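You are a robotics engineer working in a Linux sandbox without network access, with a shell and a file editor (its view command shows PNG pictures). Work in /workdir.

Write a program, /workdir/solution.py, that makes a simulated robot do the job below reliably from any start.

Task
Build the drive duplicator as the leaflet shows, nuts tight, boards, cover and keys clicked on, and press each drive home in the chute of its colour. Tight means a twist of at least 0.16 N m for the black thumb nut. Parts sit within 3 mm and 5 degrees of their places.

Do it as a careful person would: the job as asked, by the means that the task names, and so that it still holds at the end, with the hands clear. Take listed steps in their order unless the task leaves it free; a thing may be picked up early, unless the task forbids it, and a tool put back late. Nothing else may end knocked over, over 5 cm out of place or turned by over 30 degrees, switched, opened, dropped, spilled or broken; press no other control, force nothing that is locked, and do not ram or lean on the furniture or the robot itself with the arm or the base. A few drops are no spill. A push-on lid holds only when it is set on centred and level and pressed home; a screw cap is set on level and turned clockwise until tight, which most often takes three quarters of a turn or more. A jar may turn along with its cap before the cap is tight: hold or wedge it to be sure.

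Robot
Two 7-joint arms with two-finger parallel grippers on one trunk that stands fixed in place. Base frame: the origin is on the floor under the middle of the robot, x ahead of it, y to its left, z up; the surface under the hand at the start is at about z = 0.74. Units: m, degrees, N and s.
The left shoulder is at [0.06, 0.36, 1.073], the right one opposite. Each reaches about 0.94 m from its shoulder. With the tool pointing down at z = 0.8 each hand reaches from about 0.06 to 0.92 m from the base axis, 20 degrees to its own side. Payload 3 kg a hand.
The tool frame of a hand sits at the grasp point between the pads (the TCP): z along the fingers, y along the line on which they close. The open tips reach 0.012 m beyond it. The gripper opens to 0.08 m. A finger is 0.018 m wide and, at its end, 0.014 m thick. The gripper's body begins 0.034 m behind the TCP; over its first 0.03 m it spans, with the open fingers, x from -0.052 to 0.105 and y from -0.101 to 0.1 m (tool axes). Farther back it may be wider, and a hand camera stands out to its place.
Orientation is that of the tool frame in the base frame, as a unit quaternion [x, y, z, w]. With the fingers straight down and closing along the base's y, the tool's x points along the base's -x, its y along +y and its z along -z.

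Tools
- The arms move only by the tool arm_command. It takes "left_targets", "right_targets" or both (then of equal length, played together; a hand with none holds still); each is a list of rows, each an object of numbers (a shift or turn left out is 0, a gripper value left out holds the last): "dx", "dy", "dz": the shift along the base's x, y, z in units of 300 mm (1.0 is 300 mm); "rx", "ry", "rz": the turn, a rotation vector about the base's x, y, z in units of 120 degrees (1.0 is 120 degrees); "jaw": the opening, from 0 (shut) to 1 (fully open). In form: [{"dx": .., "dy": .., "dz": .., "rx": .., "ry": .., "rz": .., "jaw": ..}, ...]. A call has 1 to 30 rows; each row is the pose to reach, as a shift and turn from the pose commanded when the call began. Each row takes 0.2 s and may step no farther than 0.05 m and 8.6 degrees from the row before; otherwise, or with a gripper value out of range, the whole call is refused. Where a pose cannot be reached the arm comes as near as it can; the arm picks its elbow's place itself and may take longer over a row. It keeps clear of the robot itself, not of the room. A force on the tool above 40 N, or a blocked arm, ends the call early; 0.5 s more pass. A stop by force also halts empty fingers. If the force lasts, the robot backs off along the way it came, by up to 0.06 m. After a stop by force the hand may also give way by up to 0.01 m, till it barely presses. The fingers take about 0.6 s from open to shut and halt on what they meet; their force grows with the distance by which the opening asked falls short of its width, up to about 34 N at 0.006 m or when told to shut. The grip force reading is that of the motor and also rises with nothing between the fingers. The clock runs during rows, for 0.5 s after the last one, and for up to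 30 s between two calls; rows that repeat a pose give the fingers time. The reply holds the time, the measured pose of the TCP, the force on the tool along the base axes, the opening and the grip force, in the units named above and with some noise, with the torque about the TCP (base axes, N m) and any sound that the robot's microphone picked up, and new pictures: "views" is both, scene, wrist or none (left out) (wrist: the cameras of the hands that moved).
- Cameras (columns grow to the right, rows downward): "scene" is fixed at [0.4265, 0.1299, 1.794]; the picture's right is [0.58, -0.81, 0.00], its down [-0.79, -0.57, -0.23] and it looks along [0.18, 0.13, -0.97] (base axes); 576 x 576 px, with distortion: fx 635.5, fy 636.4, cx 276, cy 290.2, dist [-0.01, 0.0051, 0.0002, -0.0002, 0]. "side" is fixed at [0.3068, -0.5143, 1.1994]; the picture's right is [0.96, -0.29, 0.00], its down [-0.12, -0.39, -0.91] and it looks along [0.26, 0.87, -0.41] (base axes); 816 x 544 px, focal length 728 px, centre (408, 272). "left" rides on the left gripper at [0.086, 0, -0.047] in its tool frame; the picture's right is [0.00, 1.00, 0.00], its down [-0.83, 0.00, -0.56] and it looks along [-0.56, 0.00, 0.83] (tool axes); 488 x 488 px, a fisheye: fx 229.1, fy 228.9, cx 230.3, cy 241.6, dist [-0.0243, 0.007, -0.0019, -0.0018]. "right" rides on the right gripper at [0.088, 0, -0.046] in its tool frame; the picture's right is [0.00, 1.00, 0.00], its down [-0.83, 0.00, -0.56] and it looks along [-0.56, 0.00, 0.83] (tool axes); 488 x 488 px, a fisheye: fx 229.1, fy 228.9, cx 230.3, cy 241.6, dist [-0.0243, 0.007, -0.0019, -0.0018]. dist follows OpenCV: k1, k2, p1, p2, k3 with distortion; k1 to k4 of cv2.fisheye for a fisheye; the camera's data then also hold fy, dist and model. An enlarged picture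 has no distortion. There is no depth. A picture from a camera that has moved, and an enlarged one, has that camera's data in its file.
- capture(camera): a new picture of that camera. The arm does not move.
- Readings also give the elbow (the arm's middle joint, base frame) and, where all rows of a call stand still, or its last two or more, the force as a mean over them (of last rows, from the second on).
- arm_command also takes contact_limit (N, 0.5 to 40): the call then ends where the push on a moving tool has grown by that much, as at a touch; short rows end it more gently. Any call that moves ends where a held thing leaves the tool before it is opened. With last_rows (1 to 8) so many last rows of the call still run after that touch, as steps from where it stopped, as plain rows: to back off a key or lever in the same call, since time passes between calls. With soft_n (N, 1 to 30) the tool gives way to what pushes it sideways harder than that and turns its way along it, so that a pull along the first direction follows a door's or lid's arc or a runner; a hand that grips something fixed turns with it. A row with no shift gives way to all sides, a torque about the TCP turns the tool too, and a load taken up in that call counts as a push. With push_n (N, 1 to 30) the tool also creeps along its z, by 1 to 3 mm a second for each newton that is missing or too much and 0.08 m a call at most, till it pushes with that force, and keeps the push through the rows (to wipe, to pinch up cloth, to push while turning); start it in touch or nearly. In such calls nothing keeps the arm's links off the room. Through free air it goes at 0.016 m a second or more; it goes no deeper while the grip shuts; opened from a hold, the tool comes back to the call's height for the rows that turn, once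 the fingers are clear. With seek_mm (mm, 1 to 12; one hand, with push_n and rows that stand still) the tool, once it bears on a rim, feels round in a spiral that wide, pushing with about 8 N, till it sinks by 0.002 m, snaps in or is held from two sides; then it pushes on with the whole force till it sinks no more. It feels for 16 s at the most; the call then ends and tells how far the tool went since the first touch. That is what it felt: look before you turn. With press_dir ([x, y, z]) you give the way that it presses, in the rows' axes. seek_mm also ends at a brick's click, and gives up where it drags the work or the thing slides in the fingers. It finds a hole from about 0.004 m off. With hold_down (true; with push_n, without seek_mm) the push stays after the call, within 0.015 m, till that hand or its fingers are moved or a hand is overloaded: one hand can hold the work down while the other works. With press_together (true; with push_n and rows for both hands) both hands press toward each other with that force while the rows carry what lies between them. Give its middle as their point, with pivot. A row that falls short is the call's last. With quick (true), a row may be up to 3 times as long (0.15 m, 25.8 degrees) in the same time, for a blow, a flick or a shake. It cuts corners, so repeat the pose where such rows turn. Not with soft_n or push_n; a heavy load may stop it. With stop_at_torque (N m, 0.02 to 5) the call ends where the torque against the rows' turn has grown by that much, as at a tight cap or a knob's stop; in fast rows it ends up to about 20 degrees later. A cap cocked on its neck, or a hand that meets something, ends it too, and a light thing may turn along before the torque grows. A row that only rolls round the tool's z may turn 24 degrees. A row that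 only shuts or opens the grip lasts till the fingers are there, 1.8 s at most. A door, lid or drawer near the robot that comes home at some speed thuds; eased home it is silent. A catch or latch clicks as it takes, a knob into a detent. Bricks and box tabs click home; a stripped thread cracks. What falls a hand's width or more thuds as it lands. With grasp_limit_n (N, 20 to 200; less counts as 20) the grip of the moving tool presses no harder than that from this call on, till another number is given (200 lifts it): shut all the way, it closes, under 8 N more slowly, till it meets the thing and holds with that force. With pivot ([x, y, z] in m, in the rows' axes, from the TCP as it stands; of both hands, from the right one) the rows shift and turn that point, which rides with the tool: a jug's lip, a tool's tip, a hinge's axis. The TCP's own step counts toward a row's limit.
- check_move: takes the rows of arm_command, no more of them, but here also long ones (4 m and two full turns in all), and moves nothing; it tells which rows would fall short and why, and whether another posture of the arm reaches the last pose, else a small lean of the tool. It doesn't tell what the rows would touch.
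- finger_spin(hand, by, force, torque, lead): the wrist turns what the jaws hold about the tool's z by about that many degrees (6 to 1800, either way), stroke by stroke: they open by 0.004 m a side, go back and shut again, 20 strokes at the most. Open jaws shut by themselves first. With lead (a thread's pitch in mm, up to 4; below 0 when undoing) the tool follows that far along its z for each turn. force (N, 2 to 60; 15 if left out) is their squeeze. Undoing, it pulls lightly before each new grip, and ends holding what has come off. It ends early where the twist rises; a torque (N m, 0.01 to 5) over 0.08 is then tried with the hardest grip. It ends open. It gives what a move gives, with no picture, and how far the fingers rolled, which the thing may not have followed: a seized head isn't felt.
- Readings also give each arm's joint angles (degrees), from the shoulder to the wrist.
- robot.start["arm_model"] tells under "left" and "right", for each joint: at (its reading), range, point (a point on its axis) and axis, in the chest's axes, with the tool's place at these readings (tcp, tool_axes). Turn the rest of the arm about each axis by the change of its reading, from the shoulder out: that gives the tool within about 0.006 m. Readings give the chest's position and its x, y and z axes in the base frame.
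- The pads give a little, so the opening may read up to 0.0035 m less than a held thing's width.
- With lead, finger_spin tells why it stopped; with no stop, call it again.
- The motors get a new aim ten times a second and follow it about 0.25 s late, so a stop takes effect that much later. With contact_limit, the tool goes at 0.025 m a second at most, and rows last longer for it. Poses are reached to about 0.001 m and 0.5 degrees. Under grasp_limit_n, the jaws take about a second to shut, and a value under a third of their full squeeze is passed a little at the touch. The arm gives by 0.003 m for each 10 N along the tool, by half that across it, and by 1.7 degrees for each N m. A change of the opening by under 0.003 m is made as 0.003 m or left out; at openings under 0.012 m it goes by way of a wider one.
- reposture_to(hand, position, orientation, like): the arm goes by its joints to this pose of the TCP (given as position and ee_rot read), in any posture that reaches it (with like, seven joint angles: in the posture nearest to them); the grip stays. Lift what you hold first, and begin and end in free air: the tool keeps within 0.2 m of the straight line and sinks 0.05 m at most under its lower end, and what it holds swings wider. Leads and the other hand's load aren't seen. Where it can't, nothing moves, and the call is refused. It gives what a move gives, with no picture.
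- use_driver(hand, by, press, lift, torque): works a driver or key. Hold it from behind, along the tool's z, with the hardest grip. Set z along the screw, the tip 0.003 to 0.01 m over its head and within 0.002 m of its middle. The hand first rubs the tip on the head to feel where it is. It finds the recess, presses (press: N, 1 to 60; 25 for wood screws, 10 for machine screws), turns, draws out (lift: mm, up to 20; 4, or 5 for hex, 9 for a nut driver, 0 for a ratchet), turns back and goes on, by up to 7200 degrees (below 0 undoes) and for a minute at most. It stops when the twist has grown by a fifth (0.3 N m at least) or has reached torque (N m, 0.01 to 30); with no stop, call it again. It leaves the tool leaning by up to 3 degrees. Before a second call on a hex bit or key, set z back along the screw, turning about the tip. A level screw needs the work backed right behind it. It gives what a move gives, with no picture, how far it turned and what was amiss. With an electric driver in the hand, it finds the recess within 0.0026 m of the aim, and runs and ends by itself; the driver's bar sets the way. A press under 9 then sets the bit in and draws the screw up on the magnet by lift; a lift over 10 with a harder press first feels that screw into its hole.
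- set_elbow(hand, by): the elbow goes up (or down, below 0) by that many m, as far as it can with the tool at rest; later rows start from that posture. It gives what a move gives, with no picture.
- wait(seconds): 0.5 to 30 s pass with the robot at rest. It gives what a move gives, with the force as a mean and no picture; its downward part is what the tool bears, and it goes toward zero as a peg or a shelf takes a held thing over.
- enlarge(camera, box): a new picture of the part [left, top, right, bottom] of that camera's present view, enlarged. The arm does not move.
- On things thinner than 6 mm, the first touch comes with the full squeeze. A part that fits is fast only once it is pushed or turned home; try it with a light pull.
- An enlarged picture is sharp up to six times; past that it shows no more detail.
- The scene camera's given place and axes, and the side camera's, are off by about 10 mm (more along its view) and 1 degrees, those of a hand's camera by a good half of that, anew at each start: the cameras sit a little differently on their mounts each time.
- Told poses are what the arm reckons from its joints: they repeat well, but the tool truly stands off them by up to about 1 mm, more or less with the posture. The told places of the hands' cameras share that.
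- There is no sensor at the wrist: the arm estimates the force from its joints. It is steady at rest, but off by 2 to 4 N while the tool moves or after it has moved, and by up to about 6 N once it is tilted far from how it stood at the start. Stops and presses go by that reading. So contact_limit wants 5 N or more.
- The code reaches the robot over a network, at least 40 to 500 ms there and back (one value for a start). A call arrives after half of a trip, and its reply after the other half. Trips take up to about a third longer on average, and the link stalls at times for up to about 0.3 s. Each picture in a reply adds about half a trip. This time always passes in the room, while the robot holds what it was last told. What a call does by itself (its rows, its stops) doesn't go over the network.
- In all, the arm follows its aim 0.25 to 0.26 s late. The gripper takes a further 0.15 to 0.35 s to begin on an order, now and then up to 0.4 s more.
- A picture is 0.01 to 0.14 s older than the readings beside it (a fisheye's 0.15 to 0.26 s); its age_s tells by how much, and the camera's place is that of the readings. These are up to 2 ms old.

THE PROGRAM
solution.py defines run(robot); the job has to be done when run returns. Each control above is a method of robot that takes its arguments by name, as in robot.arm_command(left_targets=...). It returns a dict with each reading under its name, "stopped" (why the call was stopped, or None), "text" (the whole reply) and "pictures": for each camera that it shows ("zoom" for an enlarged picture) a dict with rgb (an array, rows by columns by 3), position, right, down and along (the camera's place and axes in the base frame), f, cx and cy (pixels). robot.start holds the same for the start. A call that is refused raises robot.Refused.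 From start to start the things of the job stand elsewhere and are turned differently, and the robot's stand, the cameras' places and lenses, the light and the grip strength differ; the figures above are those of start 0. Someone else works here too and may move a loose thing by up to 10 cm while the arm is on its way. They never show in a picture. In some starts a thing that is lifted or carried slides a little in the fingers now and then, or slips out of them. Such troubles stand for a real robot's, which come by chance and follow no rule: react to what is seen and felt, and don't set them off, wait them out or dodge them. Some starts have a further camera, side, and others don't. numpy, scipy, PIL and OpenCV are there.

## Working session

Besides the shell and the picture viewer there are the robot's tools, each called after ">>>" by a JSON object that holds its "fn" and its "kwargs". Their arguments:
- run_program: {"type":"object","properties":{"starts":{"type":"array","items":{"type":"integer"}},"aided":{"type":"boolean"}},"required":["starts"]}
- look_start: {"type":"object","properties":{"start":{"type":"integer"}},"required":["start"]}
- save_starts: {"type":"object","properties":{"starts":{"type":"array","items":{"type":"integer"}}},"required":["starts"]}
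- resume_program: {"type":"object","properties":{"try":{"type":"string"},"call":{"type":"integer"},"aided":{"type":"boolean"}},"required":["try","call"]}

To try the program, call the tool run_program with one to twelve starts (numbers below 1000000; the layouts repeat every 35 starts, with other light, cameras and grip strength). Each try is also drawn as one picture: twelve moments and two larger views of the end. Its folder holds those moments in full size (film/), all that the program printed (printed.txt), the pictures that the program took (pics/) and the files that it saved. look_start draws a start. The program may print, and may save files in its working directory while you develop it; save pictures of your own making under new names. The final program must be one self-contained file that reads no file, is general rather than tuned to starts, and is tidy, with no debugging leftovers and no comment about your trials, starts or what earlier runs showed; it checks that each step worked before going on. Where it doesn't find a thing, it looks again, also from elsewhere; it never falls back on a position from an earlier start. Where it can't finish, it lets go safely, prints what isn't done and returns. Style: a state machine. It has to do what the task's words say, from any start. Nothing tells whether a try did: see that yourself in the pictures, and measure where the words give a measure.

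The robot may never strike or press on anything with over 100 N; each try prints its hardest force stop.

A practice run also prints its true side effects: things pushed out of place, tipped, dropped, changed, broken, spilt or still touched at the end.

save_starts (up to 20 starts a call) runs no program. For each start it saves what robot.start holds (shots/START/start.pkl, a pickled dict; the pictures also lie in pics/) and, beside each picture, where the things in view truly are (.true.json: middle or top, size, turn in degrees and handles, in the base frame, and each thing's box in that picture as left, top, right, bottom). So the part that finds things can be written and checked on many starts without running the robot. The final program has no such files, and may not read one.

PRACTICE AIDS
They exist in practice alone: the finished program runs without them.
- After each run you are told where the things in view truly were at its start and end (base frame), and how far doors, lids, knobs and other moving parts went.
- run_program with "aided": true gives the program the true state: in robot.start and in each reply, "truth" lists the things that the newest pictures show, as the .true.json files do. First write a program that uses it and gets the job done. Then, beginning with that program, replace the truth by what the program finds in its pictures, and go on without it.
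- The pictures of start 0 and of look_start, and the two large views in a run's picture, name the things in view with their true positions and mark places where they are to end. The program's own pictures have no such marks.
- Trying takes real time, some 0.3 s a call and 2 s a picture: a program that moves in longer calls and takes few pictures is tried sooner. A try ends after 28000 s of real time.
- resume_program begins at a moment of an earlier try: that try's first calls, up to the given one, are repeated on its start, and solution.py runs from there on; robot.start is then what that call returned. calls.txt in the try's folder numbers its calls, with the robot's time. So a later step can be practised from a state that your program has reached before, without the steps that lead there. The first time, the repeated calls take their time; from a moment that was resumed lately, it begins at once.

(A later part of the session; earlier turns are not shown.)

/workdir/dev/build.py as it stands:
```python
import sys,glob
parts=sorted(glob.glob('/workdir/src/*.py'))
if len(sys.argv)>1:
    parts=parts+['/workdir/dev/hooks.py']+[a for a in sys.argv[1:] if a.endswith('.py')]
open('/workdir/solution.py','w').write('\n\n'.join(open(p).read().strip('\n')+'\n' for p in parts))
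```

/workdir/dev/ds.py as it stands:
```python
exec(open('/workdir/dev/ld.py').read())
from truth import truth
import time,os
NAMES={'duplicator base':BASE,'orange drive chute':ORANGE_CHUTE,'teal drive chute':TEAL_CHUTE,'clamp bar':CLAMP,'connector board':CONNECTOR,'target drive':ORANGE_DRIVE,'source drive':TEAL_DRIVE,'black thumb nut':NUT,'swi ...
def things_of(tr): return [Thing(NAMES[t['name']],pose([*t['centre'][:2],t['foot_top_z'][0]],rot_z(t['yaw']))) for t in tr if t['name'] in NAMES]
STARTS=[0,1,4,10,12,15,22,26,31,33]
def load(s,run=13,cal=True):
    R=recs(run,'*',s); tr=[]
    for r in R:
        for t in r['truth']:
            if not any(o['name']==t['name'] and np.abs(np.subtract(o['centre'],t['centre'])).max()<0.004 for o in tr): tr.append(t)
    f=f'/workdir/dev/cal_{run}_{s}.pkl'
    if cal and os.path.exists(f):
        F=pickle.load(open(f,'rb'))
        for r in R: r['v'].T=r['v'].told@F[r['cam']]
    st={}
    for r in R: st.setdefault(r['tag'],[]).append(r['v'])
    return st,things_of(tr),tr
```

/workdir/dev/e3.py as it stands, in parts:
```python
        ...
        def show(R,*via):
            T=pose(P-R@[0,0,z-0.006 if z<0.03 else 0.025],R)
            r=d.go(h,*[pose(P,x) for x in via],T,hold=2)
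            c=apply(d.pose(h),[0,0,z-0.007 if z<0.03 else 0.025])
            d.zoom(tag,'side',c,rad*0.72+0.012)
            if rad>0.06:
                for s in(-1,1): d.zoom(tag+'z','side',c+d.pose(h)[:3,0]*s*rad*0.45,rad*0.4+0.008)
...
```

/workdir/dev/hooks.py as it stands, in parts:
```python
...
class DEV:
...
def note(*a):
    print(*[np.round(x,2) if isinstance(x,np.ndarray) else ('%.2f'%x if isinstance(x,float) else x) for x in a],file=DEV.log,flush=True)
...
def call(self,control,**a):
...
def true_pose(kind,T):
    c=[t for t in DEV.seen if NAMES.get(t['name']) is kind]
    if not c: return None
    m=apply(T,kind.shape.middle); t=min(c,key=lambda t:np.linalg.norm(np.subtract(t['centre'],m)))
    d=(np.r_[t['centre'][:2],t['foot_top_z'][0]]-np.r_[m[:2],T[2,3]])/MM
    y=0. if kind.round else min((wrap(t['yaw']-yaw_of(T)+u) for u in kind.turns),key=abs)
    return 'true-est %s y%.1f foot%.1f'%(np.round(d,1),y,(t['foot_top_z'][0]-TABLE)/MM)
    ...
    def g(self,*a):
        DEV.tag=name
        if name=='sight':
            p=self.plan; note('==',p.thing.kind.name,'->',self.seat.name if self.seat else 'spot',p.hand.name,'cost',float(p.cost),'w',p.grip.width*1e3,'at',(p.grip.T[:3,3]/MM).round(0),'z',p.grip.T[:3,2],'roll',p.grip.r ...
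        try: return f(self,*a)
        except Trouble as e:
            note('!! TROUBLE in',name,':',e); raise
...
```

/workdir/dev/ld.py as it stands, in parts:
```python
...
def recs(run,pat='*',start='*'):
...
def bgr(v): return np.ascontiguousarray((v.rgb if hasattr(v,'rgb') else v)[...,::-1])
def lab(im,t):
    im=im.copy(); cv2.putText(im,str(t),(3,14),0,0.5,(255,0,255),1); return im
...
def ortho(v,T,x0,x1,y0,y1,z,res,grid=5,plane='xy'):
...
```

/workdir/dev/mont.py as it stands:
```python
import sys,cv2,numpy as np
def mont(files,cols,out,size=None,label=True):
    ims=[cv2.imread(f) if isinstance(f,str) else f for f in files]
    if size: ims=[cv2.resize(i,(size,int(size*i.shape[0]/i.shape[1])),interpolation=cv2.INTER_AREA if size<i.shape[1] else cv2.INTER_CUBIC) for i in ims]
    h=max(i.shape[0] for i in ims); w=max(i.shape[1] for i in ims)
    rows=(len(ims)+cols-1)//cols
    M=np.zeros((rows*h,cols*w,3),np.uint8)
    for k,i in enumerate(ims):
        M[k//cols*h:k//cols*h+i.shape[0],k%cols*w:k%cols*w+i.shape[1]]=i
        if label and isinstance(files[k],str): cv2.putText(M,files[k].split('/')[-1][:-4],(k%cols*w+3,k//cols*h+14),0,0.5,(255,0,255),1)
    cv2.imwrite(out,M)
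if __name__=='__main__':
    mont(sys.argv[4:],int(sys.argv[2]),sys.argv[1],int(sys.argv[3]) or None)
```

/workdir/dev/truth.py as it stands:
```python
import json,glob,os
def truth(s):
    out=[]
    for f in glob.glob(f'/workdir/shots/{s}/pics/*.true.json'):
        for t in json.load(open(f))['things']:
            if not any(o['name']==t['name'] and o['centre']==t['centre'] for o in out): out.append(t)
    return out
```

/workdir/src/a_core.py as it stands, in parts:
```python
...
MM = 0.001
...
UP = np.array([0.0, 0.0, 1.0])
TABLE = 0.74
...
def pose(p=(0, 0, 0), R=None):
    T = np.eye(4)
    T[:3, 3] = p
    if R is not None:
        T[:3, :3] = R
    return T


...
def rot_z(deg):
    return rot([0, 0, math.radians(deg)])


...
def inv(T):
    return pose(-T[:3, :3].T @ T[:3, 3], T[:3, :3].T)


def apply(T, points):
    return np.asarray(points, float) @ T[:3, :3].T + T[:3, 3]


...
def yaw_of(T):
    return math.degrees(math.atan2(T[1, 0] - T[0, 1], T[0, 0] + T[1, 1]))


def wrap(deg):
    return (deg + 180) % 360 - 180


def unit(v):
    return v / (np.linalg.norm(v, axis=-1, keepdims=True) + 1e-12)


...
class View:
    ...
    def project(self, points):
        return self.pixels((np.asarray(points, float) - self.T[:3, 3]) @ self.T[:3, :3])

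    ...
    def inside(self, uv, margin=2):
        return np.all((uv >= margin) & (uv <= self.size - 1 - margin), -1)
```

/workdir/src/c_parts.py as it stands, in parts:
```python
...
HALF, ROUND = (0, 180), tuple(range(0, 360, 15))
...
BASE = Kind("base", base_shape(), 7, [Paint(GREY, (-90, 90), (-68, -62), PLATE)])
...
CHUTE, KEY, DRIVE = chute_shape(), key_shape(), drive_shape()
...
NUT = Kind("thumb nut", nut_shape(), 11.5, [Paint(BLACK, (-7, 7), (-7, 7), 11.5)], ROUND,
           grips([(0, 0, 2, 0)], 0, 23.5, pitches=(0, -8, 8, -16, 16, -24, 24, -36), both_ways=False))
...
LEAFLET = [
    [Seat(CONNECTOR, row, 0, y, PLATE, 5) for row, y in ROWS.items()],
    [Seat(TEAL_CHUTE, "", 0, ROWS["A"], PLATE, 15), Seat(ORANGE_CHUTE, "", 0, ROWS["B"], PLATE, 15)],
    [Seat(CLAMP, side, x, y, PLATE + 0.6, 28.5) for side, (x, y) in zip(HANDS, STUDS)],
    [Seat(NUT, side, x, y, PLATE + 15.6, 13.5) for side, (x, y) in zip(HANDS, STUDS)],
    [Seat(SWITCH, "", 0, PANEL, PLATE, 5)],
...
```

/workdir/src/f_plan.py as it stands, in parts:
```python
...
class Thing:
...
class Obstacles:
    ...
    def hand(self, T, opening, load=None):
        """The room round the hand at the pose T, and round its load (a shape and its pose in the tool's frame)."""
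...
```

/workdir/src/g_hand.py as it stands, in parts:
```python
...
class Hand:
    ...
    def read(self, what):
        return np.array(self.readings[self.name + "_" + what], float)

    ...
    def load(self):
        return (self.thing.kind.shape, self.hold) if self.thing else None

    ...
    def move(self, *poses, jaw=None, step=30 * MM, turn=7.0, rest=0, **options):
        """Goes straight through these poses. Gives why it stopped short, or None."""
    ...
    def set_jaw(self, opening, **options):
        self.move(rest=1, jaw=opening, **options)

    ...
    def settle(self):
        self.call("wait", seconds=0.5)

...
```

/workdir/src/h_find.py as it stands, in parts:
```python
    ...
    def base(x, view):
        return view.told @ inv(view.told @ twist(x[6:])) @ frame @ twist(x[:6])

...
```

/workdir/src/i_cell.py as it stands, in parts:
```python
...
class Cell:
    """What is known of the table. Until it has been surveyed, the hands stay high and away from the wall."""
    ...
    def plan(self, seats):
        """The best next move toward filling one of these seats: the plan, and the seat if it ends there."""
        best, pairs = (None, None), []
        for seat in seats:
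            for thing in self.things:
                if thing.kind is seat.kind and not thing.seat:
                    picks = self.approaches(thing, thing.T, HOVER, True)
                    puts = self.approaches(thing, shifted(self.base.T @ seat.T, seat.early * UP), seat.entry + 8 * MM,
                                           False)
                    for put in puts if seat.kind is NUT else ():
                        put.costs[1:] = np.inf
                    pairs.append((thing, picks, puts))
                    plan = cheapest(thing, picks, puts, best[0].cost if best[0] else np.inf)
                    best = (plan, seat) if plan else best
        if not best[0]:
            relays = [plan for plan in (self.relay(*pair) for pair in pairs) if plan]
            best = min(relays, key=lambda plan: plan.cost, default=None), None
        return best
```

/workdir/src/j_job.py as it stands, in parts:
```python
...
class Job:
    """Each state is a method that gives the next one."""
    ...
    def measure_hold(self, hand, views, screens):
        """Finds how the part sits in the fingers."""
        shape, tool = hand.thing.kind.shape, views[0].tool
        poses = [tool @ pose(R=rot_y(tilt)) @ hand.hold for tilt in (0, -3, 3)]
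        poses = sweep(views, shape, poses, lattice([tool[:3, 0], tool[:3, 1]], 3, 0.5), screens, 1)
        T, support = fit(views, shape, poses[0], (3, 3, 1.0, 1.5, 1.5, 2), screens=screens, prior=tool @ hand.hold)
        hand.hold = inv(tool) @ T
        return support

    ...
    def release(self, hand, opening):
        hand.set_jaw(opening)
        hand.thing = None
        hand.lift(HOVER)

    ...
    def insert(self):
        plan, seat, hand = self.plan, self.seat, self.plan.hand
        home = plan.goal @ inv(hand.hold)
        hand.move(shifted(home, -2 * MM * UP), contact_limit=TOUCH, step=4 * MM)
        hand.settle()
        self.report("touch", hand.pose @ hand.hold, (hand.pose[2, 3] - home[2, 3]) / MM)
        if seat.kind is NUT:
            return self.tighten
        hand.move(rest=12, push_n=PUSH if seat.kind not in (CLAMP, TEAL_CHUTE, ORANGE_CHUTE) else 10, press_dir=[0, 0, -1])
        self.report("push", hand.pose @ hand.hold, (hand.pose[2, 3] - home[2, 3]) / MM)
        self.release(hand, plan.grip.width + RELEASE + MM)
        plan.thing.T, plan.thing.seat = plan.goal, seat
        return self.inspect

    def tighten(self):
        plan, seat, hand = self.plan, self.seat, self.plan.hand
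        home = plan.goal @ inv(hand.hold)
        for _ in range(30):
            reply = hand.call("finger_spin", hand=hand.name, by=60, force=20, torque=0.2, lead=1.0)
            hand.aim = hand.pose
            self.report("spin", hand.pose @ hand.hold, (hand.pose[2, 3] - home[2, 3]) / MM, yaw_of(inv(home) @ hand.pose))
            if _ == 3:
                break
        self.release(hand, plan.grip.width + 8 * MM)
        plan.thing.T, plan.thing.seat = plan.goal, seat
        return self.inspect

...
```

View /workdir/v/a.png

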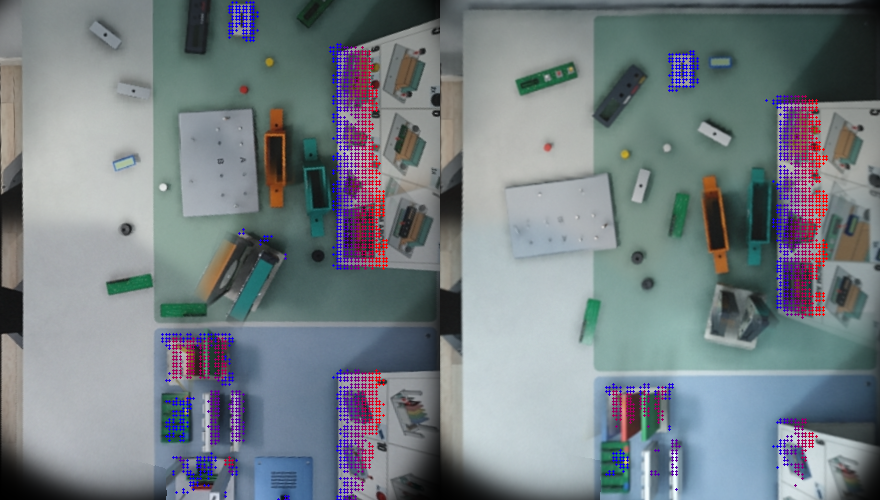

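>>> {"fn": "run_program", "kwargs": {"starts": [1], "aided": true}}

```text
start 1: the program crashed; ended at 923 s after 679 calls; force stops 0; side effects: dup drive1 is still touched; picture: runs/016_start1/film.png
truly, at the start (base frame, m): duplicator base middle [0.68, 0.134, 0.759], turned -92.0 degrees; orange drive chute middle [0.81, 0.105, 0.766], turned -92.0 degrees; teal drive chute middle [0.868, 0.083, 0.766], turned -89.0 degrees; clamp bar middle [0.775, 0.327, 0.747], turned 164.0 degrees; clamp bar middle [0.824, 0.479, 0.747], turned -25.0 degrees; connector board middle [0.518, -0.105, 0.747], turned 140.0 degrees; target drive middle [0.809, -0.122, 0.817], turned -73.0 degrees; connector board middle [0.524, 0.032, 0.747], turned -107.0 degrees; source drive middle [0.858, -0.107, 0.817], turned -73.0 degrees; black thumb nut middle [0.719, -0.058, 0.746], turned -22.0 degrees; black thumb nut middle [0.814, -0.241, 0.746], turned 39.0 degrees; switch board middle [0.535, 0.313, 0.751], turned -155.0 degrees; display module middle [0.64, 0.418, 0.748], turned -58.0 degrees; switch cover middle [0.527, 0.185, 0.748], turned -90.0 degrees; white key cap middle [0.821, 0.375, 0.746], turned 112.0 degrees; red key cap middle [0.704, 0.338, 0.746], turned -166.0 degrees
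truly, at the end (base frame, m): duplicator base middle [0.686, 0.126, 0.759], turned -96.0 degrees; orange drive chute middle [0.691, 0.126, 0.776], turned -96.0 degrees; teal drive chute middle [0.734, 0.122, 0.776], turned -96.0 degrees; clamp bar middle [0.715, 0.19, 0.763], turned -97.0 degrees; clamp bar middle [0.704, 0.037, 0.758], turned 84.0 degrees; connector board middle [0.734, 0.121, 0.757], turned -96.0 degrees; target drive middle [0.707, 0.112, 0.875], turned 79.0 degrees; connector board middle [0.691, 0.126, 0.757], turned -96.0 degrees; source drive middle [0.857, -0.108, 0.818], turned -74.0 degrees; black thumb nut middle [0.704, 0.036, 0.778], turned -110.0 degrees; black thumb nut middle [0.721, 0.211, 0.778], turned 120.0 degrees; switch board middle [0.639, 0.131, 0.761], turned -96.0 degrees; display module middle [0.636, 0.17, 0.767], turned -96.0 degrees; switch cover middle [0.639, 0.13, 0.767], turned -96.0 degrees; white key cap middle [0.636, 0.128, 0.781], turned -43.0 degrees; red key cap middle [0.636, 0.101, 0.778], turned 99.0 degrees
Traceback (most recent call last):
  File "solution.py", line 1791, in run
    Job(robot).run()
    ~~~~~~~~~~~~~~^^
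  File "solution.py", line 1636, in run
    state = state()
  File "solution.py", line 1841, in g
    try: return f(self,*a)
                ~^^^^^^^^^
  File "solution.py", line 1700, in pick
    raise Trouble(f"the fingers did not get hold of the {thing.kind.name}")
<run_path>.Trouble: the fingers did not get hold of the teal drive
```

```bash
cd /workdir && cat > dev/lg.sh <<'EOF'
#!/bin/bash
# usage: lg.sh run start [from-pattern] [n]
f=$(ls -d /workdir/runs/$(printf %03d $1)_start$2)/log.txt
sed -n "/${3:-==}/,\$p" $f | grep -v -E "repo  .*g[0-9]+ $" | sed -E "s/'contact_limit': 7.0/cl/; s/, 'press_dir': \[0, 0, -1\]//; s/ +/ /g; s/\[ /[/g; s/ \]/]/g" | head -${4:-60} | cut -c1-${5:-260}
EOF
chmod +x dev/lg.sh; dev/lg.sh 16 1 == 400 | grep -v -E "arm_ \[.*g[0-9]+ $" | head -92
```

```text
== connector board -> connector board B left cost 1.64 w 26.00 at [2. 0. 15.] z [-0.21 0. -0.98] roll 0 call 172 pic 104 t 161
 sight 0.69 0.63 true-est [0. 1.6 0.1] y0.1 foot0.0
 #178 208.7 l arm_ {cl} [522.9 29.4 755.3] F [-0.3 0.1 -0.9] w36.0 g0 
 align 0.78 0.71 true-est [-0.5 1.5 -0.6] y0.4 foot22.0 base true-est [-1. 1.5 -0.6] y0.0 foot0.0
 align 0.80 0.66 true-est [0.1 1.2 0.] y-0.1 foot21.0 base true-est [-0.9 1.6 -0.4] y-0.0 foot0.0
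 #196 223.5 l arm_ {cl} [685.2 130.6 766.3] F [-1.1 -2.1 -1.] w25.2 g33 
 touch 0.96 true-est [-0.5 0.9 -0.3] y0.0 foot11.0
 #198 227.9 l arm_ {'push_n': 28.0} [685. 130.6 764.9] F [-17.2 4.2 28.9] w25.2 g32 heard: snap
 push -0.44 true-est [-0.3 0.9 0.1] y0.1 foot10.0
 inspect 0.88 [0.27 -0.47 -0.23 -0.3 -0.16 -0.18] true-est [-0.5 2. -0.1] y0.2 foot10.0
== connector board -> connector board A left cost 2.47 w 26.00 at [0. 0. 13.] z [0. 0. -1.] roll 0 call 202 pic 116 t 200
 sight 0.79 0.68 true-est [1.9 1.9 0.2] y0.5 foot0.0
 #207 242.0 l arm_ {cl} [516.9 -105.3 753.2] F [1. -1. 0.5] w36.2 g0 
 align 0.81 0.71 true-est [-0.7 2. 0.1] y0.5 foot23.0 base true-est [-0.5 1.5 -0.5] y0.1 foot0.0
 #221 257.4 l arm_ {cl} [728.8 131.2 764.7] F [-0.5 0.1 0.] w25.2 g33 
 touch 1.40 true-est [-0.2 1.5 -0.5] y0.1 foot11.0
 #223 261.9 l arm_ {'push_n': 28.0} [729. 130.7 763.3] F [-14.9 4.7 29.3] w25.2 g33 heard: snap
 push 0.00 true-est [-0.4 1. -0.1] y0.3 foot10.0
 inspect 0.84 [0.27 -0.1 0.29 -0.66 0.19 -0.14] true-est [-0.4 1.5 -0.3] y0.2 foot10.0
== orange chute -> orange chute left cost 0.87 w 4.00 at [0. -16. 50.] z [0. 0. -1.] roll 0 call 227 pic 123 t 225
 sight 0.81 0.41 true-est [-0.5 1.6 -0.4] y0.3 foot0.0
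 #234 275.1 l arm_ {cl} [794.2 105. 790.4] F [0.1 -1.4 1.4] w14.4 g0 
 align 0.86 0.76 true-est [-0.3 1.9 -0.7] y0.0 foot32.0 base true-est [-0. 1.7 -0.6] y0.1 foot0.0
 #248 289.1 l arm_ {cl} [669.3 133.7 800.3] F [-0.7 -0.5 4.4] w3.1 g33 
 touch -0.83 true-est [-0.6 0.9 0.1] y0.4 foot10.0
 #250 293.5 l arm_ {'push_n': 10} [669.2 133.9 800.3] F [0.4 -0.7 8.2] w3.1 g33 
 push -0.83 true-est [-0.5 0.9 0.1] y0.4 foot10.0
 inspect 0.84 [-0.32 0.08 -0.27 -0.22 0.13 -0.26] true-est [-0.2 1.7 -0.4] y0.4 foot10.0
== teal chute -> teal chute left cost 4.48 w 4.00 at [-53. -3. 50.] z [0. 0.28 -0.96] roll 0 call 255 pic 133 t 254
 sight 0.73 0.00 true-est [0.4 0.2 -0.7] y-0.1 foot0.0
 #261 307.7 l arm_ {cl} [862.9 135.6 790.5] F [-0.5 0.2 1.4] w14.4 g0 
 align 0.75 0.73 true-est [0. 0.5 -1.7] y-0.1 foot32.0 base true-est [0.2 0. -1.] y-0.0 foot0.0
 align 0.78 0.74 true-est [0.4 0.8 -1.3] y-0.0 foot30.0 base true-est [0.5 0.3 -0.9] y-0.1 foot0.0
 #281 326.0 l arm_ {cl} [726.4 185.7 800.2] F [-0.4 0.6 1.4] w3.4 g33 
 touch 0.03 true-est [0.3 1.1 -1.2] y0.1 foot10.0
 #283 330.4 l arm_ {'push_n': 10} [726.5 185.6 800.2] F [-1.4 2.1 10.1] w3.4 g33 
 push 0.03 true-est [0.2 1.2 -1.2] y0.1 foot10.0
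 inspect 0.76 [-0.11 -0.15 -0.28 -0.05 -0.36 -0.3] true-est [0.7 0.7 -0.6] y0.2 foot10.0
== clamp bar -> clamp bar left left cost 2.52 w 64.00 at [0. 0. 18.] z [0. 0. -1.] roll 0 call 288 pic 149 t 287
 sight 0.99 0.87 true-est [-0.3 0.4 -0.1] y0.4 foot0.0
 #293 343.5 l arm_ {cl} [775.6 325.9 757.6] F [-0.4 0.3 0.8] w73.7 g0 
 align 0.77 0.75 true-est [-0.6 -0.3 -1.5] y0.7 foot48.0 base true-est [-0. 1.5 -0.3] y0.1 foot0.0
 align 0.77 0.72 true-est [-0.2 0. -1.4] y1.6 foot43.0 base true-est [-0.1 1.5 -0.3] y0.3 foot0.0
 #307 358.6 l arm_ {cl} [710.4 218.3 796.7] F [-0.3 0.2 -0.8] w63.6 g33 
 touch 29.36 true-est [0.4 -1.1 -1.1] y1.5 foot39.0
 #309 363.0 l arm_ {'push_n': 10} [711. 218.1 796.9] F [-1. 0.1 7.3] w63.6 g33 
 push 29.56 true-est [-0.2 -0.9 -2.3] y1.6 foot38.0
 inspect 0.54 [1.27 -0.37 -1.98 0.56 -0.17 -0.06] true-est [2.8 -17.1 7.2] y-0.6 foot16.0
== clamp bar -> spot left cost 5.01 w 20.00 at [-0. -2. 19.] z [0. 0.21 -0.98] roll 0 call 313 pic 157 t 318
 sight 1.00 0.61 true-est [1.6 0.7 -0.5] y0.4 foot0.0
 #318 378.4 l arm_ {cl} [822.2 476. 759.1] F [-1.6 -0.2 0.5] w29.5 g0 
 #325 392.8 l arm_ {cl} [421.7 158.9 759.4] F [-0.8 0.6 2.3] w19.2 g33 
== clamp bar -> clamp bar right right cost 2.54 w 64.00 at [0. 0. 18.] z [0. 0. -1.] roll 0 call 327 pic 158 t 334
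 sight 0.96 0.74 true-est [-1.1 0.1 -0.7] y0.2 foot0.0
 #336 414.5 r arm_ {cl} [419.2 160.9 758.8] F [0.4 0.9 1.9] w73.9 g0 
 align 0.84 0.76 true-est [-1.2 1.6 -1.6] y-0.1 foot47.0 base true-est [-1.1 0. -0.7] y-0.1 foot0.0
 align 0.91 0.79 true-est [-1. 1. -2.1] y0.0 foot43.0 base true-est [-1.2 -0. -1.1] y-0.0 foot0.0
 #353 433.8 r arm_ {cl} [705. 45.5 796.9] F [-0.4 0.7 0.9] w63.6 g33 
 touch 28.23 true-est [0.2 1.8 -1.9] y0.2 foot38.0
 #355 438.2 r arm_ {'push_n': 10} [705.1 45.4 770.] F [-0.4 -4.6 7.] w63.6 g33 
 push 1.33 true-est [0.1 1.9 -2.] y0.2 foot11.0
 inspect 1.00 [0.91 -0.26 0.5 0.16 -0.35 -0.23] true-est [-0.5 -0. -1.1] y0.2 foot11.0
== thumb nut -> thumb nut right right cost 1.60 w 23.50 at [0. 0. 14.] z [0. 0. -1.] roll 0 call 359 pic 166 t 377
 sight 0.86 0.73 true-est [-1.5 0.1 -1.6] y0.0 foot0.0
 #364 450.8 r arm_ {cl} [719.5 -58.1 755.7] F [0. 2.4 0.8] w33.6 g0 
 align 0.79 0.77 true-est [-0.8 -0.6 -1.3] y0.0 foot46.0 base true-est [-1.7 -0.5 -1.6] y0.2 foot0.0
 #373 461.4 r arm_ {cl} [704.6 45.4 787.4] F [1.2 0.8 0.6] w22.8 g34 
 touch 5.57 true-est [-0.6 -1. -0.8] y0.0 foot32.0
 #375 489.9 r fing {'by': 60, 'force': 20, 'torque': 0.2, 'lead': 1.0} [709.5 38.4 796.7] F [0.5 0.8 0.9] w0.0 g26 fingers rolled: 41.0 | strokes: 1 | stopped: the grip shut on nothing
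 spin 14.87 63.12 true-est [-5.1 9.3 -10.1] y0.0 foot32.0
 #376 492.1 r fing {'by': 60, 'force': 20, 'torque': 0.2, 'lead': 1.0} [709.6 38.4 796.7] F [0.4 0.8 0.8] w0.0 g26 fingers rolled: 0.0 | strokes: 0 | stopped: the jaws are shut, and hold nothing
 spin 14.87 63.12 true-est [-5.2 9.3 -10.1] y0.0 foot32.0
 #377 494.3 r fing {'by': 60, 'force': 20, 'torque': 0.2, 'lead': 1.0} [709.5 38.4 796.7] F [0.5 0.8 0.9] w0.0 g26 fingers rolled: 0.0 | strokes: 0 | stopped: the jaws are shut, and hold nothing
 spin 14.87 63.12 true-est [-5.1 9.3 -10.1] y0.0 foot32.0
 #378 496.5 r fing {'by': 60, 'force': 20, 'torque': 0.2, 'lead': 1.0} [709.5 38.4 796.7] F [0.5 0.8 0.9] w0.0 g26 fingers rolled: 0.0 | strokes: 0 | stopped: the jaws are shut, and hold nothing
 spin 14.87 63.12 true-est [-5.1 9.3 -10.1] y0.0 foot32.0
 inspect 0.44 [0.22 -0.48 -1.11 -1.39 1.31 -0.05] true-est [-0.7 2.3 5.8] y0.0 foot32.0
== thumb nut -> spot right cost 2.04 w 23.50 at [-2. 0. 15.] z [0.14 0. -0.99] roll 0 call 382 pic 171 t 431
 sight 0.94 0.86 true-est [-1.3 0.5 -1.5] y0.0 foot0.0
 #389 512.5 r arm_ {cl} [813.7 -242.9 755.6] F [-0.7 0.5 0.7] w31.9 g0 
 #396 524.1 r arm_ {cl} [439.2 158.6 755.4] F [-1.2 1. 2.] w23.0 g33 
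== thumb nut -> thumb nut left left cost 1.64 w 23.50 at [0. 0. 14.] z [0. 0. -1.] roll 0 call 398 pic 172 t 448
 sight 0.94 0.91 true-est [0.4 1.9 -0.6] y0.0 foot0.0
 #407 543.3 l arm_ {cl} [439.6 158.7 754.2] F [-1. -0.8 0.1] w33.1 g0 
 align 0.77 0.64 true-est [0.6 -0.6 -0.6] y0.0 foot48.0 base true-est [0.7 -0.3 -1.] y-0.1 foot0.0
 align 0.76 0.59 true-est [0.9 -0.3 -0.7] y0.0 foot44.0 base true-est [0.7 -0.2 -0.8] y-0.1 foot0.0
 #425 563.4 l arm_ {cl} [709.8 224. 786.2] F [-1.1 -0.7 1.9] w22.6 g33 
 touch 6.42 true-est [-0.7 -0.4 -0.2] y0.0 foot32.0
 #427 594.9 l fing {'by': 60, 'force': 20, 'torque': 0.2, 'lead': 1.0} [710.8 223.7 813.8] F [-0.1 -1. 1.] w79.7 g0 stopped: the force on the tool changed by as much as was asked; the commanded pose is now the measured one | fingers rolled: 21.0 | strokes: 1
 spin 34.02 21.07 true-est [10.2 -13. -27.8] y0.0 foot32.0
 #428 599.8 l fing {'by': 60, 'force': 20, 'torque': 0.2, 'lead': 1.0} [710.3 223.8 813.7] F [0.1 -0.7 -1.] w0.0 g25 fingers rolled: 0.0 | strokes: 0 | stopped: the jaws are shut, and hold nothing
 spin 33.92 20.82 true-est [10.6 -13.2 -27.7] y0.0 foot32.0
```

```bash
cd /workdir && dev/lg.sh 16 1 "== switch board" 400 | grep -v -E "arm_ (\{cl\} )?\[.*g[0-9]+ $" | cut -c1-200 | head -60; grep -n -E "^(37[3-6]|42[5-8]) " runs/016_start1/calls.txt | cut -c1-150
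```

```text
== switch board -> switch board left cost 2.14 w 52.60 at [26. 2. 28.] z [-0. -0.21 -0.98] roll 0 call 434 pic 182 t 535
 sight 0.83 0.54 true-est [0.1 1.1 0.2] y-0.2 foot0.0
 align 0.63 0.29 true-est [0.1 0.4 0.2] y0.0 foot24.0 base true-est [2. -6.5 -1.3] y-2.1 foot0.0
 align 0.63 0.40 true-est [-0.7 -0.2 -0.3] y0.5 foot21.0 base true-est [1.4 -1.3 -1.5] y-0.2 foot0.0
 align 0.62 0.41 true-est [-0.4 0.6 0.4] y-0.1 foot22.0 base true-est [0.4 0.3 -1.3] y0.7 foot0.0
 touch 3.82 true-est [-0.7 0.2 -0.4] y-0.3 foot15.0
 #463 642.7 l arm_ {'push_n': 28.0} [638.7 103.7 779.1] F [1.7 -1. 27.6] w52.1 g33 
 push -0.18 true-est [-2.3 0.9 -1.4] y-0.3 foot10.0
 inspect 0.48 [-0.3 -0.08 0.32 -0.67 -0.67 -0.55] true-est [5. -0. -1.8] y0.2 foot10.0
== display -> display left cost 0.47 w 18.00 at [0. 0. 19.] z [0. 0. -1.] roll 0 call 468 pic 197 t 575
 sight 1.00 0.65 true-est [-0.3 0.7 -0.1] y0.5 foot0.0
 align 0.95 0.49 true-est [0.1 2.3 0.3] y0.6 foot34.0 base true-est [0.8 -3.2 -1.3] y1.3 foot0.0
 align 0.94 0.51 true-est [-0.3 2.2 -0.1] y0.5 foot31.0 base true-est [0.9 -3.4 -1.4] y1.6 foot0.0
 touch 0.73 true-est [0.1 1.4 -0.2] y0.5 foot20.0
 #494 680.6 l arm_ {'push_n': 28.0} [636.4 171.7 777.8] F [-13.8 4.8 27.3] w17.3 g34 
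 push -0.87 true-est [-0.5 1.2 -0.6] y0.4 foot18.0
 inspect 0.98 [-0.03 -1.42 0.7 -1.77 -1.88 0.18] true-est [0. 1.6 -1.2] y0.4 foot19.0
== cover -> cover left cost 4.16 w 39.00 at [62. 0. 18.] z [-0.34 0. -0.94] roll 0 call 498 pic 209 t 615
 sight 0.93 0.00 true-est [-0.3 1.4 -0.3] y0.1 foot0.0
 align 0.79 0.49 true-est [0. 1.3 -1.4] y0.1 foot43.0 base true-est [1.2 0.1 -0.8] y0.3 foot0.0
 align 0.78 0.52 true-est [-0.2 2.1 -0.4] y-0.4 foot41.0 base true-est [0.8 1.6 -0.2] y-0.2 foot0.0
 touch 12.89 true-est [0.1 0.7 -0.8] y-0.1 foot23.0
 #522 714.8 l arm_ {'push_n': 28.0} [630.2 65.1 766.8] F [-1.8 0.1 24.8] w38.9 g33 
 push -2.31 true-est [-0.2 -2.4 1.3] y0.0 foot10.0
 inspect 0.51 [-0.64 0.11 -0.25 -1.54 -1.2 0.07] true-est [3.1 0.7 2.5] y-0.2 foot13.0
== red key -> red key left cost 1.24 w 15.00 at [0. 0. 14.] z [0. 0. -1.] roll 0 call 527 pic 221 t 672
 sight 1.00 0.77 true-est [0.6 -0.2 -0.7] y0.0 foot0.0
 align 0.76 0.44 true-est [-0.3 0.4 -0.2] y0.0 foot41.0 base true-est [0.3 1.1 0.2] y-0.2 foot0.0
 align 0.85 0.44 true-est [-0.1 1.4 -0.7] y0.0 foot37.0 base true-est [0.3 1.3 0.1] y-0.3 foot0.0
 touch 7.32 true-est [0. 0.3 -1.2] y0.0 foot33.0
 #554 757.0 l arm_ {'push_n': 28.0} [635.1 101.7 785.2] F [-3.6 0.7 28.1] w13.9 g33 heard: snap
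 push 3.92 true-est [-0.6 0.6 0.2] y0.0 foot31.0
 inspect 0.51 [0.8 -0.44 -0.9 -2.66 -0.01 -0.01] true-est [2.1 -1.1 5.] y0.0 foot31.0
== white key -> white key left cost 1.29 w 15.00 at [0. 0. 14.] z [0. 0. -1.] roll 0 call 558 pic 231 t 718
 sight 1.00 0.87 true-est [1.3 0.9 -0.2] y0.0 foot0.0
 align 0.88 0.33 true-est [-0.2 1.2 -0.2] y0.0 foot41.0 base true-est [2.4 2.8 0.1] y-0.1 foot0.0
 align 0.94 0.35 true-est [-0.9 1.7 -0.5] y0.0 foot37.0 base true-est [0.8 3.4 -0.1] y-2.4 foot0.0
 align 0.90 0.45 true-est [-0.8 1.7 -1.] y0.0 foot37.0 base true-est [0.1 1.7 -0.1] y-0.3 foot0.0
 touch 8.68 true-est [-0.4 0.6 -0.7] y0.0 foot35.0
 #594 808.0 l arm_ {'push_n': 28.0} [634.5 126.6 787.3] F [-11.2 5.2 27.4] w13.9 g33 
 push 5.98 true-est [-0.8 1.3 0.] y0.0 foot33.0
 inspect 0.51 [-1.79 0.19 1.71 0.44 -0.06 -0.] true-est [1.1 -1.1 5.3] y0.0 foot34.0
== yellow key -> yellow key left cost 2.52 w 15.00 at [-2. 0. 15.] z [0.21 0. -0.98] roll 0 call 598 pic 246 t 775
 sight 1.00 0.60 
 align 1.00 0.38 base true-est [-4.9 5.8 -0.2] y-0.6 foot0.0
 align 0.99 0.38 base true-est [-8.1 10.7 -0.4] y0.6 foot0.0
 align 0.89 0.40 base true-est [-7.9 15.2 -0.6] y3.4 foot0.0
 touch 4.67 
 #631 853.8 l arm_ {'push_n': 28.0} [635.3 71.1 781.8] F [-9.8 1. 28.8] w13.7 g33 
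 push -2.33 
 inspect 0.71 [-2.81 0.79 3.86 0.65 -1.88 0.48] 
== orange drive -> orange drive right cost 0.90 w 25.50 at [2. -0. 141.] z [-0.17 0. -0.98] roll 0 call 635 pic 260 t 840
 sight 0.78 0.61 true-est [0.2 -1. -1.2] y-179.4 foot4.0
 align 0.76 0.28 true-est [-0.6 -1.9 -1.3] y-179.3 foot78.0 base true-est [-11.8 16.8 -0.5] y5.9 foot0.0
 align 0.77 0.29 true-est [-0.9 -1.6 -1.6] y-180.0 foot66.0 base true-est [-14.6 13.2 -0.3] y8.4 foot0.0
 align 0.77 0.29 true-est [-0.8 -1.8 -2.4] y-179.9 foot66.0 base true-est [-16. 11.6 -0.5] y5.9 foot0.0
 touch 45.68 true-est [0.4 -2.2 -1.7] y-179.7 foot62.0
 #668 908.0 r arm_ {'push_n': 28.0} [707.4 109.8 944.5] F [-5.5 1.1 22.2] w26.2 g33 
 push 45.58 true-est [-0.3 -2.1 -1.7] y-179.3 foot62.0
 inspect 0.34 [-0.59 1.31 -0.56 0.45 -0.06 -0.75] true-est [-1.2 -1.7 44.5] y-178.4 foot62.0
373:373 461.4 s arm_command
374:374 462.7 s wait
375:375 489.9 s finger_spin
376:376 492.1 s finger_spin
425:425 563.4 s arm_command
426:426 564.7 s wait
427:427 594.9 s finger_spin
428:428 599.8 s finger_spin
```

```bash
cd /workdir && cat > dev/show.py <<'EOF'
exec(open('/workdir/dev/ld.py').read())
run,start=sys.argv[1:3]; size=int(sys.argv[3]); ims=[]
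for n in sys.argv[4:]:
    f=glob.glob(f'/workdir/runs/{int(run):03d}_start{start}/p{int(n):03d}_*.pkl')[0]; r=pickle.load(open(f,'rb'))
    ims.append(lab(cv2.resize(bgr(cv2.imdecode(r['pic']['rgb'],1)),(size,size),interpolation=cv2.INTER_AREA),f'{n} {r["tag"]}'))
k=max(1,1200//size); ims+=[ims[0]*0]*(-len(ims)%k if len(ims)>k else 0)
cv2.imwrite('/workdir/v/a.png',np.vstack([np.hstack(ims[i:i+k]) for i in range(0,len(ims),k)]))
EOF
ls runs/016_start1 | grep inspect | tr '\n' ' '; python3 dev/show.py 16 1 300 150 156 165 167 170 179
```

```text
p115_inspect.pkl p122_inspect.pkl p131_inspect.pkl p132_inspect.pkl p147_inspect.pkl p148_inspect.pkl p156_inspect.pkl p165_inspect.pkl p170_inspect.pkl p181_inspect.pkl p195_inspect.pkl p196_inspect.pkl p208_inspect.pkl p219_inspect.pkl p220_inspect.pkl p230_inspect.pkl p245_inspect.pkl p259_inspect.pkl p270_inspect.pkl 
```

View /workdir/v/a.png

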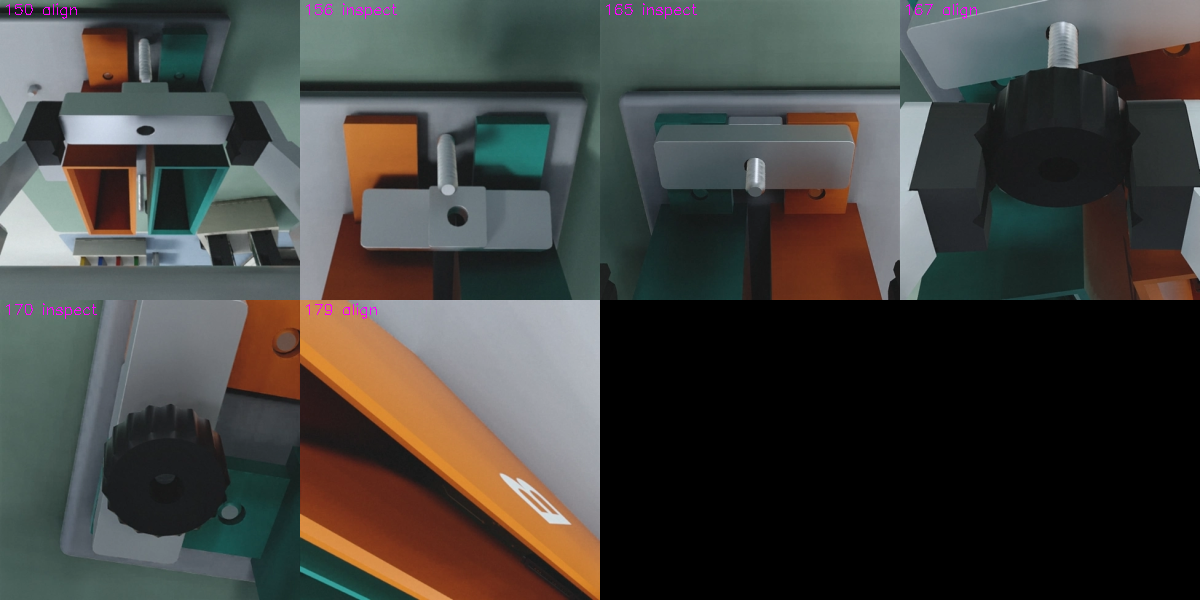

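```bash
cd /workdir && cat > dev/t20.py <<'EOF'
exec(open('/workdir/dev/ds.py').read())
rows=[]
for s in (0,22):
    st,th,tr=load(s,15); C=pickle.load(open(f'/workdir/runs/015_start{s}/cell.pkl','rb')); F=pickle.load(open(f'/workdir/runs/015_start{s}/cal.pkl','rb'))
    V=[]
    for r in recs(15,'*',s): r['v'].T=r['v'].told@F[r['cam']]; V.append(r['v'])
    kinds={k.name:k for k in NAMES.values()}; th=[Thing(kinds[n],T) for n,T in C['things']]
    ims=[]
    for t in th:
        if t.kind.shape is CHUTE:
            for side in (-1,1):
                p=apply(t.T,np.array([0,side*17.5,35])*MM)
                c=[(unit(v.T[:3,3]-p)@t.T[:3,1]*side,i,v) for i,v in enumerate(V) if not v.model and v.inside(v.project(p),30)]
                d,_,v=max(c)
                ims.append(lab(ortho(v,t.T,-60,60,0,55,side*17.5,0.5,0,'xz'),'%.2f %s'%(d,'near' if side*t.T[0,1]<0 else 'far')))
    rows.append(np.hstack(ims))
R=recs(16,'*',1); ims=[]
T=pose((0.691,0.126,0.75),rot_z(-96))
for dy,side in ((0,-1),(44,1)):
    p=apply(T,np.array([0,dy+side*17.5,35])*MM)
    c=[(unit(r['v'].T[:3,3]-p)@T[:3,1]*side,i,r['v']) for i,r in enumerate(R) if r['n']>178 and r['v'].inside(r['v'].project(p),30)]
    d,_,v=max(c); ims.append(lab(ortho(v,T,-60,60,0,55,dy+side*17.5,0.5,0,'xz'),'%.2f'%d))
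rows.append(np.hstack(ims+ims))
st,th,tr=load(0,15); v=[v for v in st['overr4'] if not v.model]
top=np.vstack(rows); 
cv2.imwrite('/workdir/v/a.png',top)
EOF
python3 dev/t20.py; ls v pics | head -30
```

```text
pics:

v:
a.png
b.png
scenes0.png
scenes1.png
scenes2.png
scenes3.png
```

View /workdir/v/a.png

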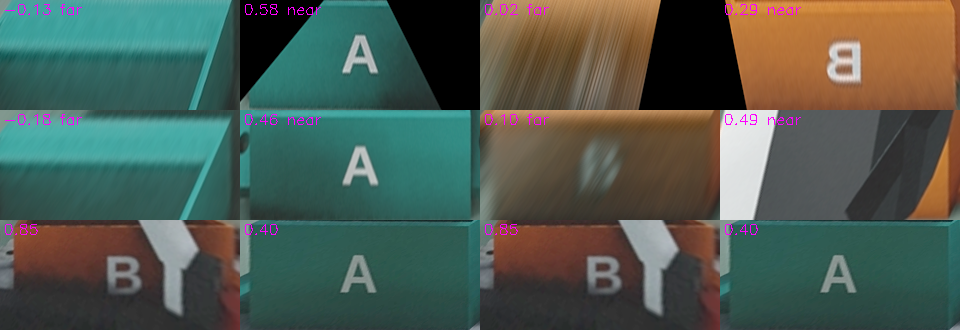

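```bash
cd /workdir
mkdir -p dev/cache
cat >> dev/hooks.py <<'EOF'

import hashlib
KINDS={k.name:k for k in NAMES.values()}
def cached_survey():
    _survey=Cell.survey
    def survey(self):
        st=self.hands[0].robot.start
        f='/workdir/dev/cache/%s.pkl'%hashlib.md5(repr((st['left_position'],st['right_position'],list(np.round(st['pictures']['left']['position'],3)),list(np.round(st['pictures']['scene']['position'],3)))).encode()).hexdigest()[:10]
        if not os.path.exists(f):
            _survey(self)
            pickle.dump(dict(things=[(t.kind.name,t.T) for t in [self.base]+self.things],clutter=self.clutter,wall=self.wall,hands=[(h.fix,h.grey) for h in self.hands]),open(f,'wb'))
            return
        C=pickle.load(open(f,'rb')); self.base,*self.things=[Thing(KINDS[n],T) for n,T in C['things']]
        self.clutter,self.wall,self.surveyed=C['clutter'],C['wall'],True
        for h,(h.fix,h.grey) in zip(self.hands,C['hands']): pass
    Cell.survey=survey
def in_base(kind,T):
    b=[t for t in DEV.seen if 'base' in t['name']]; c=[t for t in DEV.seen if NAMES.get(t['name']) is kind]
    if not b or not c: return ''
    t=min(c,key=lambda t:np.linalg.norm(np.subtract(t['centre'],T[:3,3]))); B=pose([*b[0]['centre'][:2],TABLE],rot_z(b[0]['yaw']))
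    return 'inB %s y%.1f'%(np.round(apply(inv(B),[*t['centre'][:2],t['foot_top_z'][0]])/MM,1),wrap(t['yaw']-b[0]['yaw']))
def report(self,what,T,*a):
    k=self.plan.thing.kind
    note(' ',what,*a,true_pose(k,T) or '',*(['base',true_pose(BASE,self.cell.base.T)] if what in('align','spin') else [in_base(k,T)] if what!='sight' else []))
Job.report=report
EOF
python3 - <<'EOF'
p='/workdir/src/j_job.py'; s=open(p).read()
s=s.replace("(3, 3, 1.0, 1.5, 1.5, 2)","(3, 3, 0.25, 1.0, 1.0, 2)")
a=s.index("        self.report(\"touch\""); b=s.index("        if seat.kind is NUT")
s=s[:a]+'''        self.report("touch", hand.pose @ hand.hold, (hand.pose[2, 3] - home[2, 3]) / MM)
        if hand.pose[2, 3] - home[2, 3] > seat.entry - 2.5 * MM:
            hand.move(rest=2, push_n=10, seek_mm=4, press_dir=[0, 0, -1])
            self.report("seek", hand.pose @ hand.hold, (hand.pose[2, 3] - home[2, 3]) / MM)
'''+s[b:]
a=s.index("        for _ in range(30):"); b=s.index("        self.release(hand, plan.grip.width + 8 * MM)")
s=s[:a]+'''        middle = hand.pose
        for stroke in range(40):
            start, end = (pose(middle[:3, 3] * (1, 1, 0) + hand.pose[2, 3] * UP, rot_z(a) @ middle[:3, :3]) for a in (30, -30))
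            if stroke:
                hand.set_jaw(plan.grip.width + 5 * MM)
                hand.move(start, turn=20)
                hand.set_jaw(0)
            before = hand.read("moment")[2]
            stopped = hand.move(end, turn=4, push_n=6, stop_at_torque=0.15)
            after = hand.read("moment")[2]
            hand.settle()
            DEV.seen = hand.call("enlarge", camera=hand.name, box=[130, 200, 330, 400])["truth"]
            self.report("spin", hand.pose @ hand.hold, (hand.pose[2, 3] - home[2, 3]) / MM, yaw_of(hand.pose @ inv(middle)),
                        before, after, hand.read("moment")[2], [(t["yaw"], t["foot_top_z"][0]) for t in DEV.seen if "nut" in t["name"]])
            if stopped and stroke:
                break
        for k in range(6):
            hand.move(pose(hand.aim[:3, 3], rot_z(-1.0) @ hand.aim[:3, :3]), rest=3)
            DEV.seen = hand.call("enlarge", camera=hand.name, box=[130, 200, 330, 400])["truth"]
            self.report("spin", hand.pose @ hand.hold, yaw_of(hand.pose @ inv(middle)), hand.read("moment")[2], [(t["yaw"], t["foot_top_z"][0]) for t in DEV.seen if "nut" in t["name"]])
'''+s[b:]
open(p,'w').write(s)
p='/workdir/src/i_cell.py'; s=open(p).read()
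s=s.replace("                        put.costs[1:] = np.inf\n","                        put.costs[1:] = put.costs[:, [turn not in HALF for turn in ROUND]] = np.inf\n")
open(p,'w').write(s)
EOF
cat > dev/e10.py <<'EOF'
cached_survey()
_run=run
def run(robot):
    if abs(robot.start['left_position'][0]-0.398)<0.001: LEAFLET[:]=LEAFLET[4:8]
    else: LEAFLET[:]=LEAFLET[1:4]
    _run(robot)
EOF
python3 dev/build.py dev/e10.py
```

```text
(no output)
```

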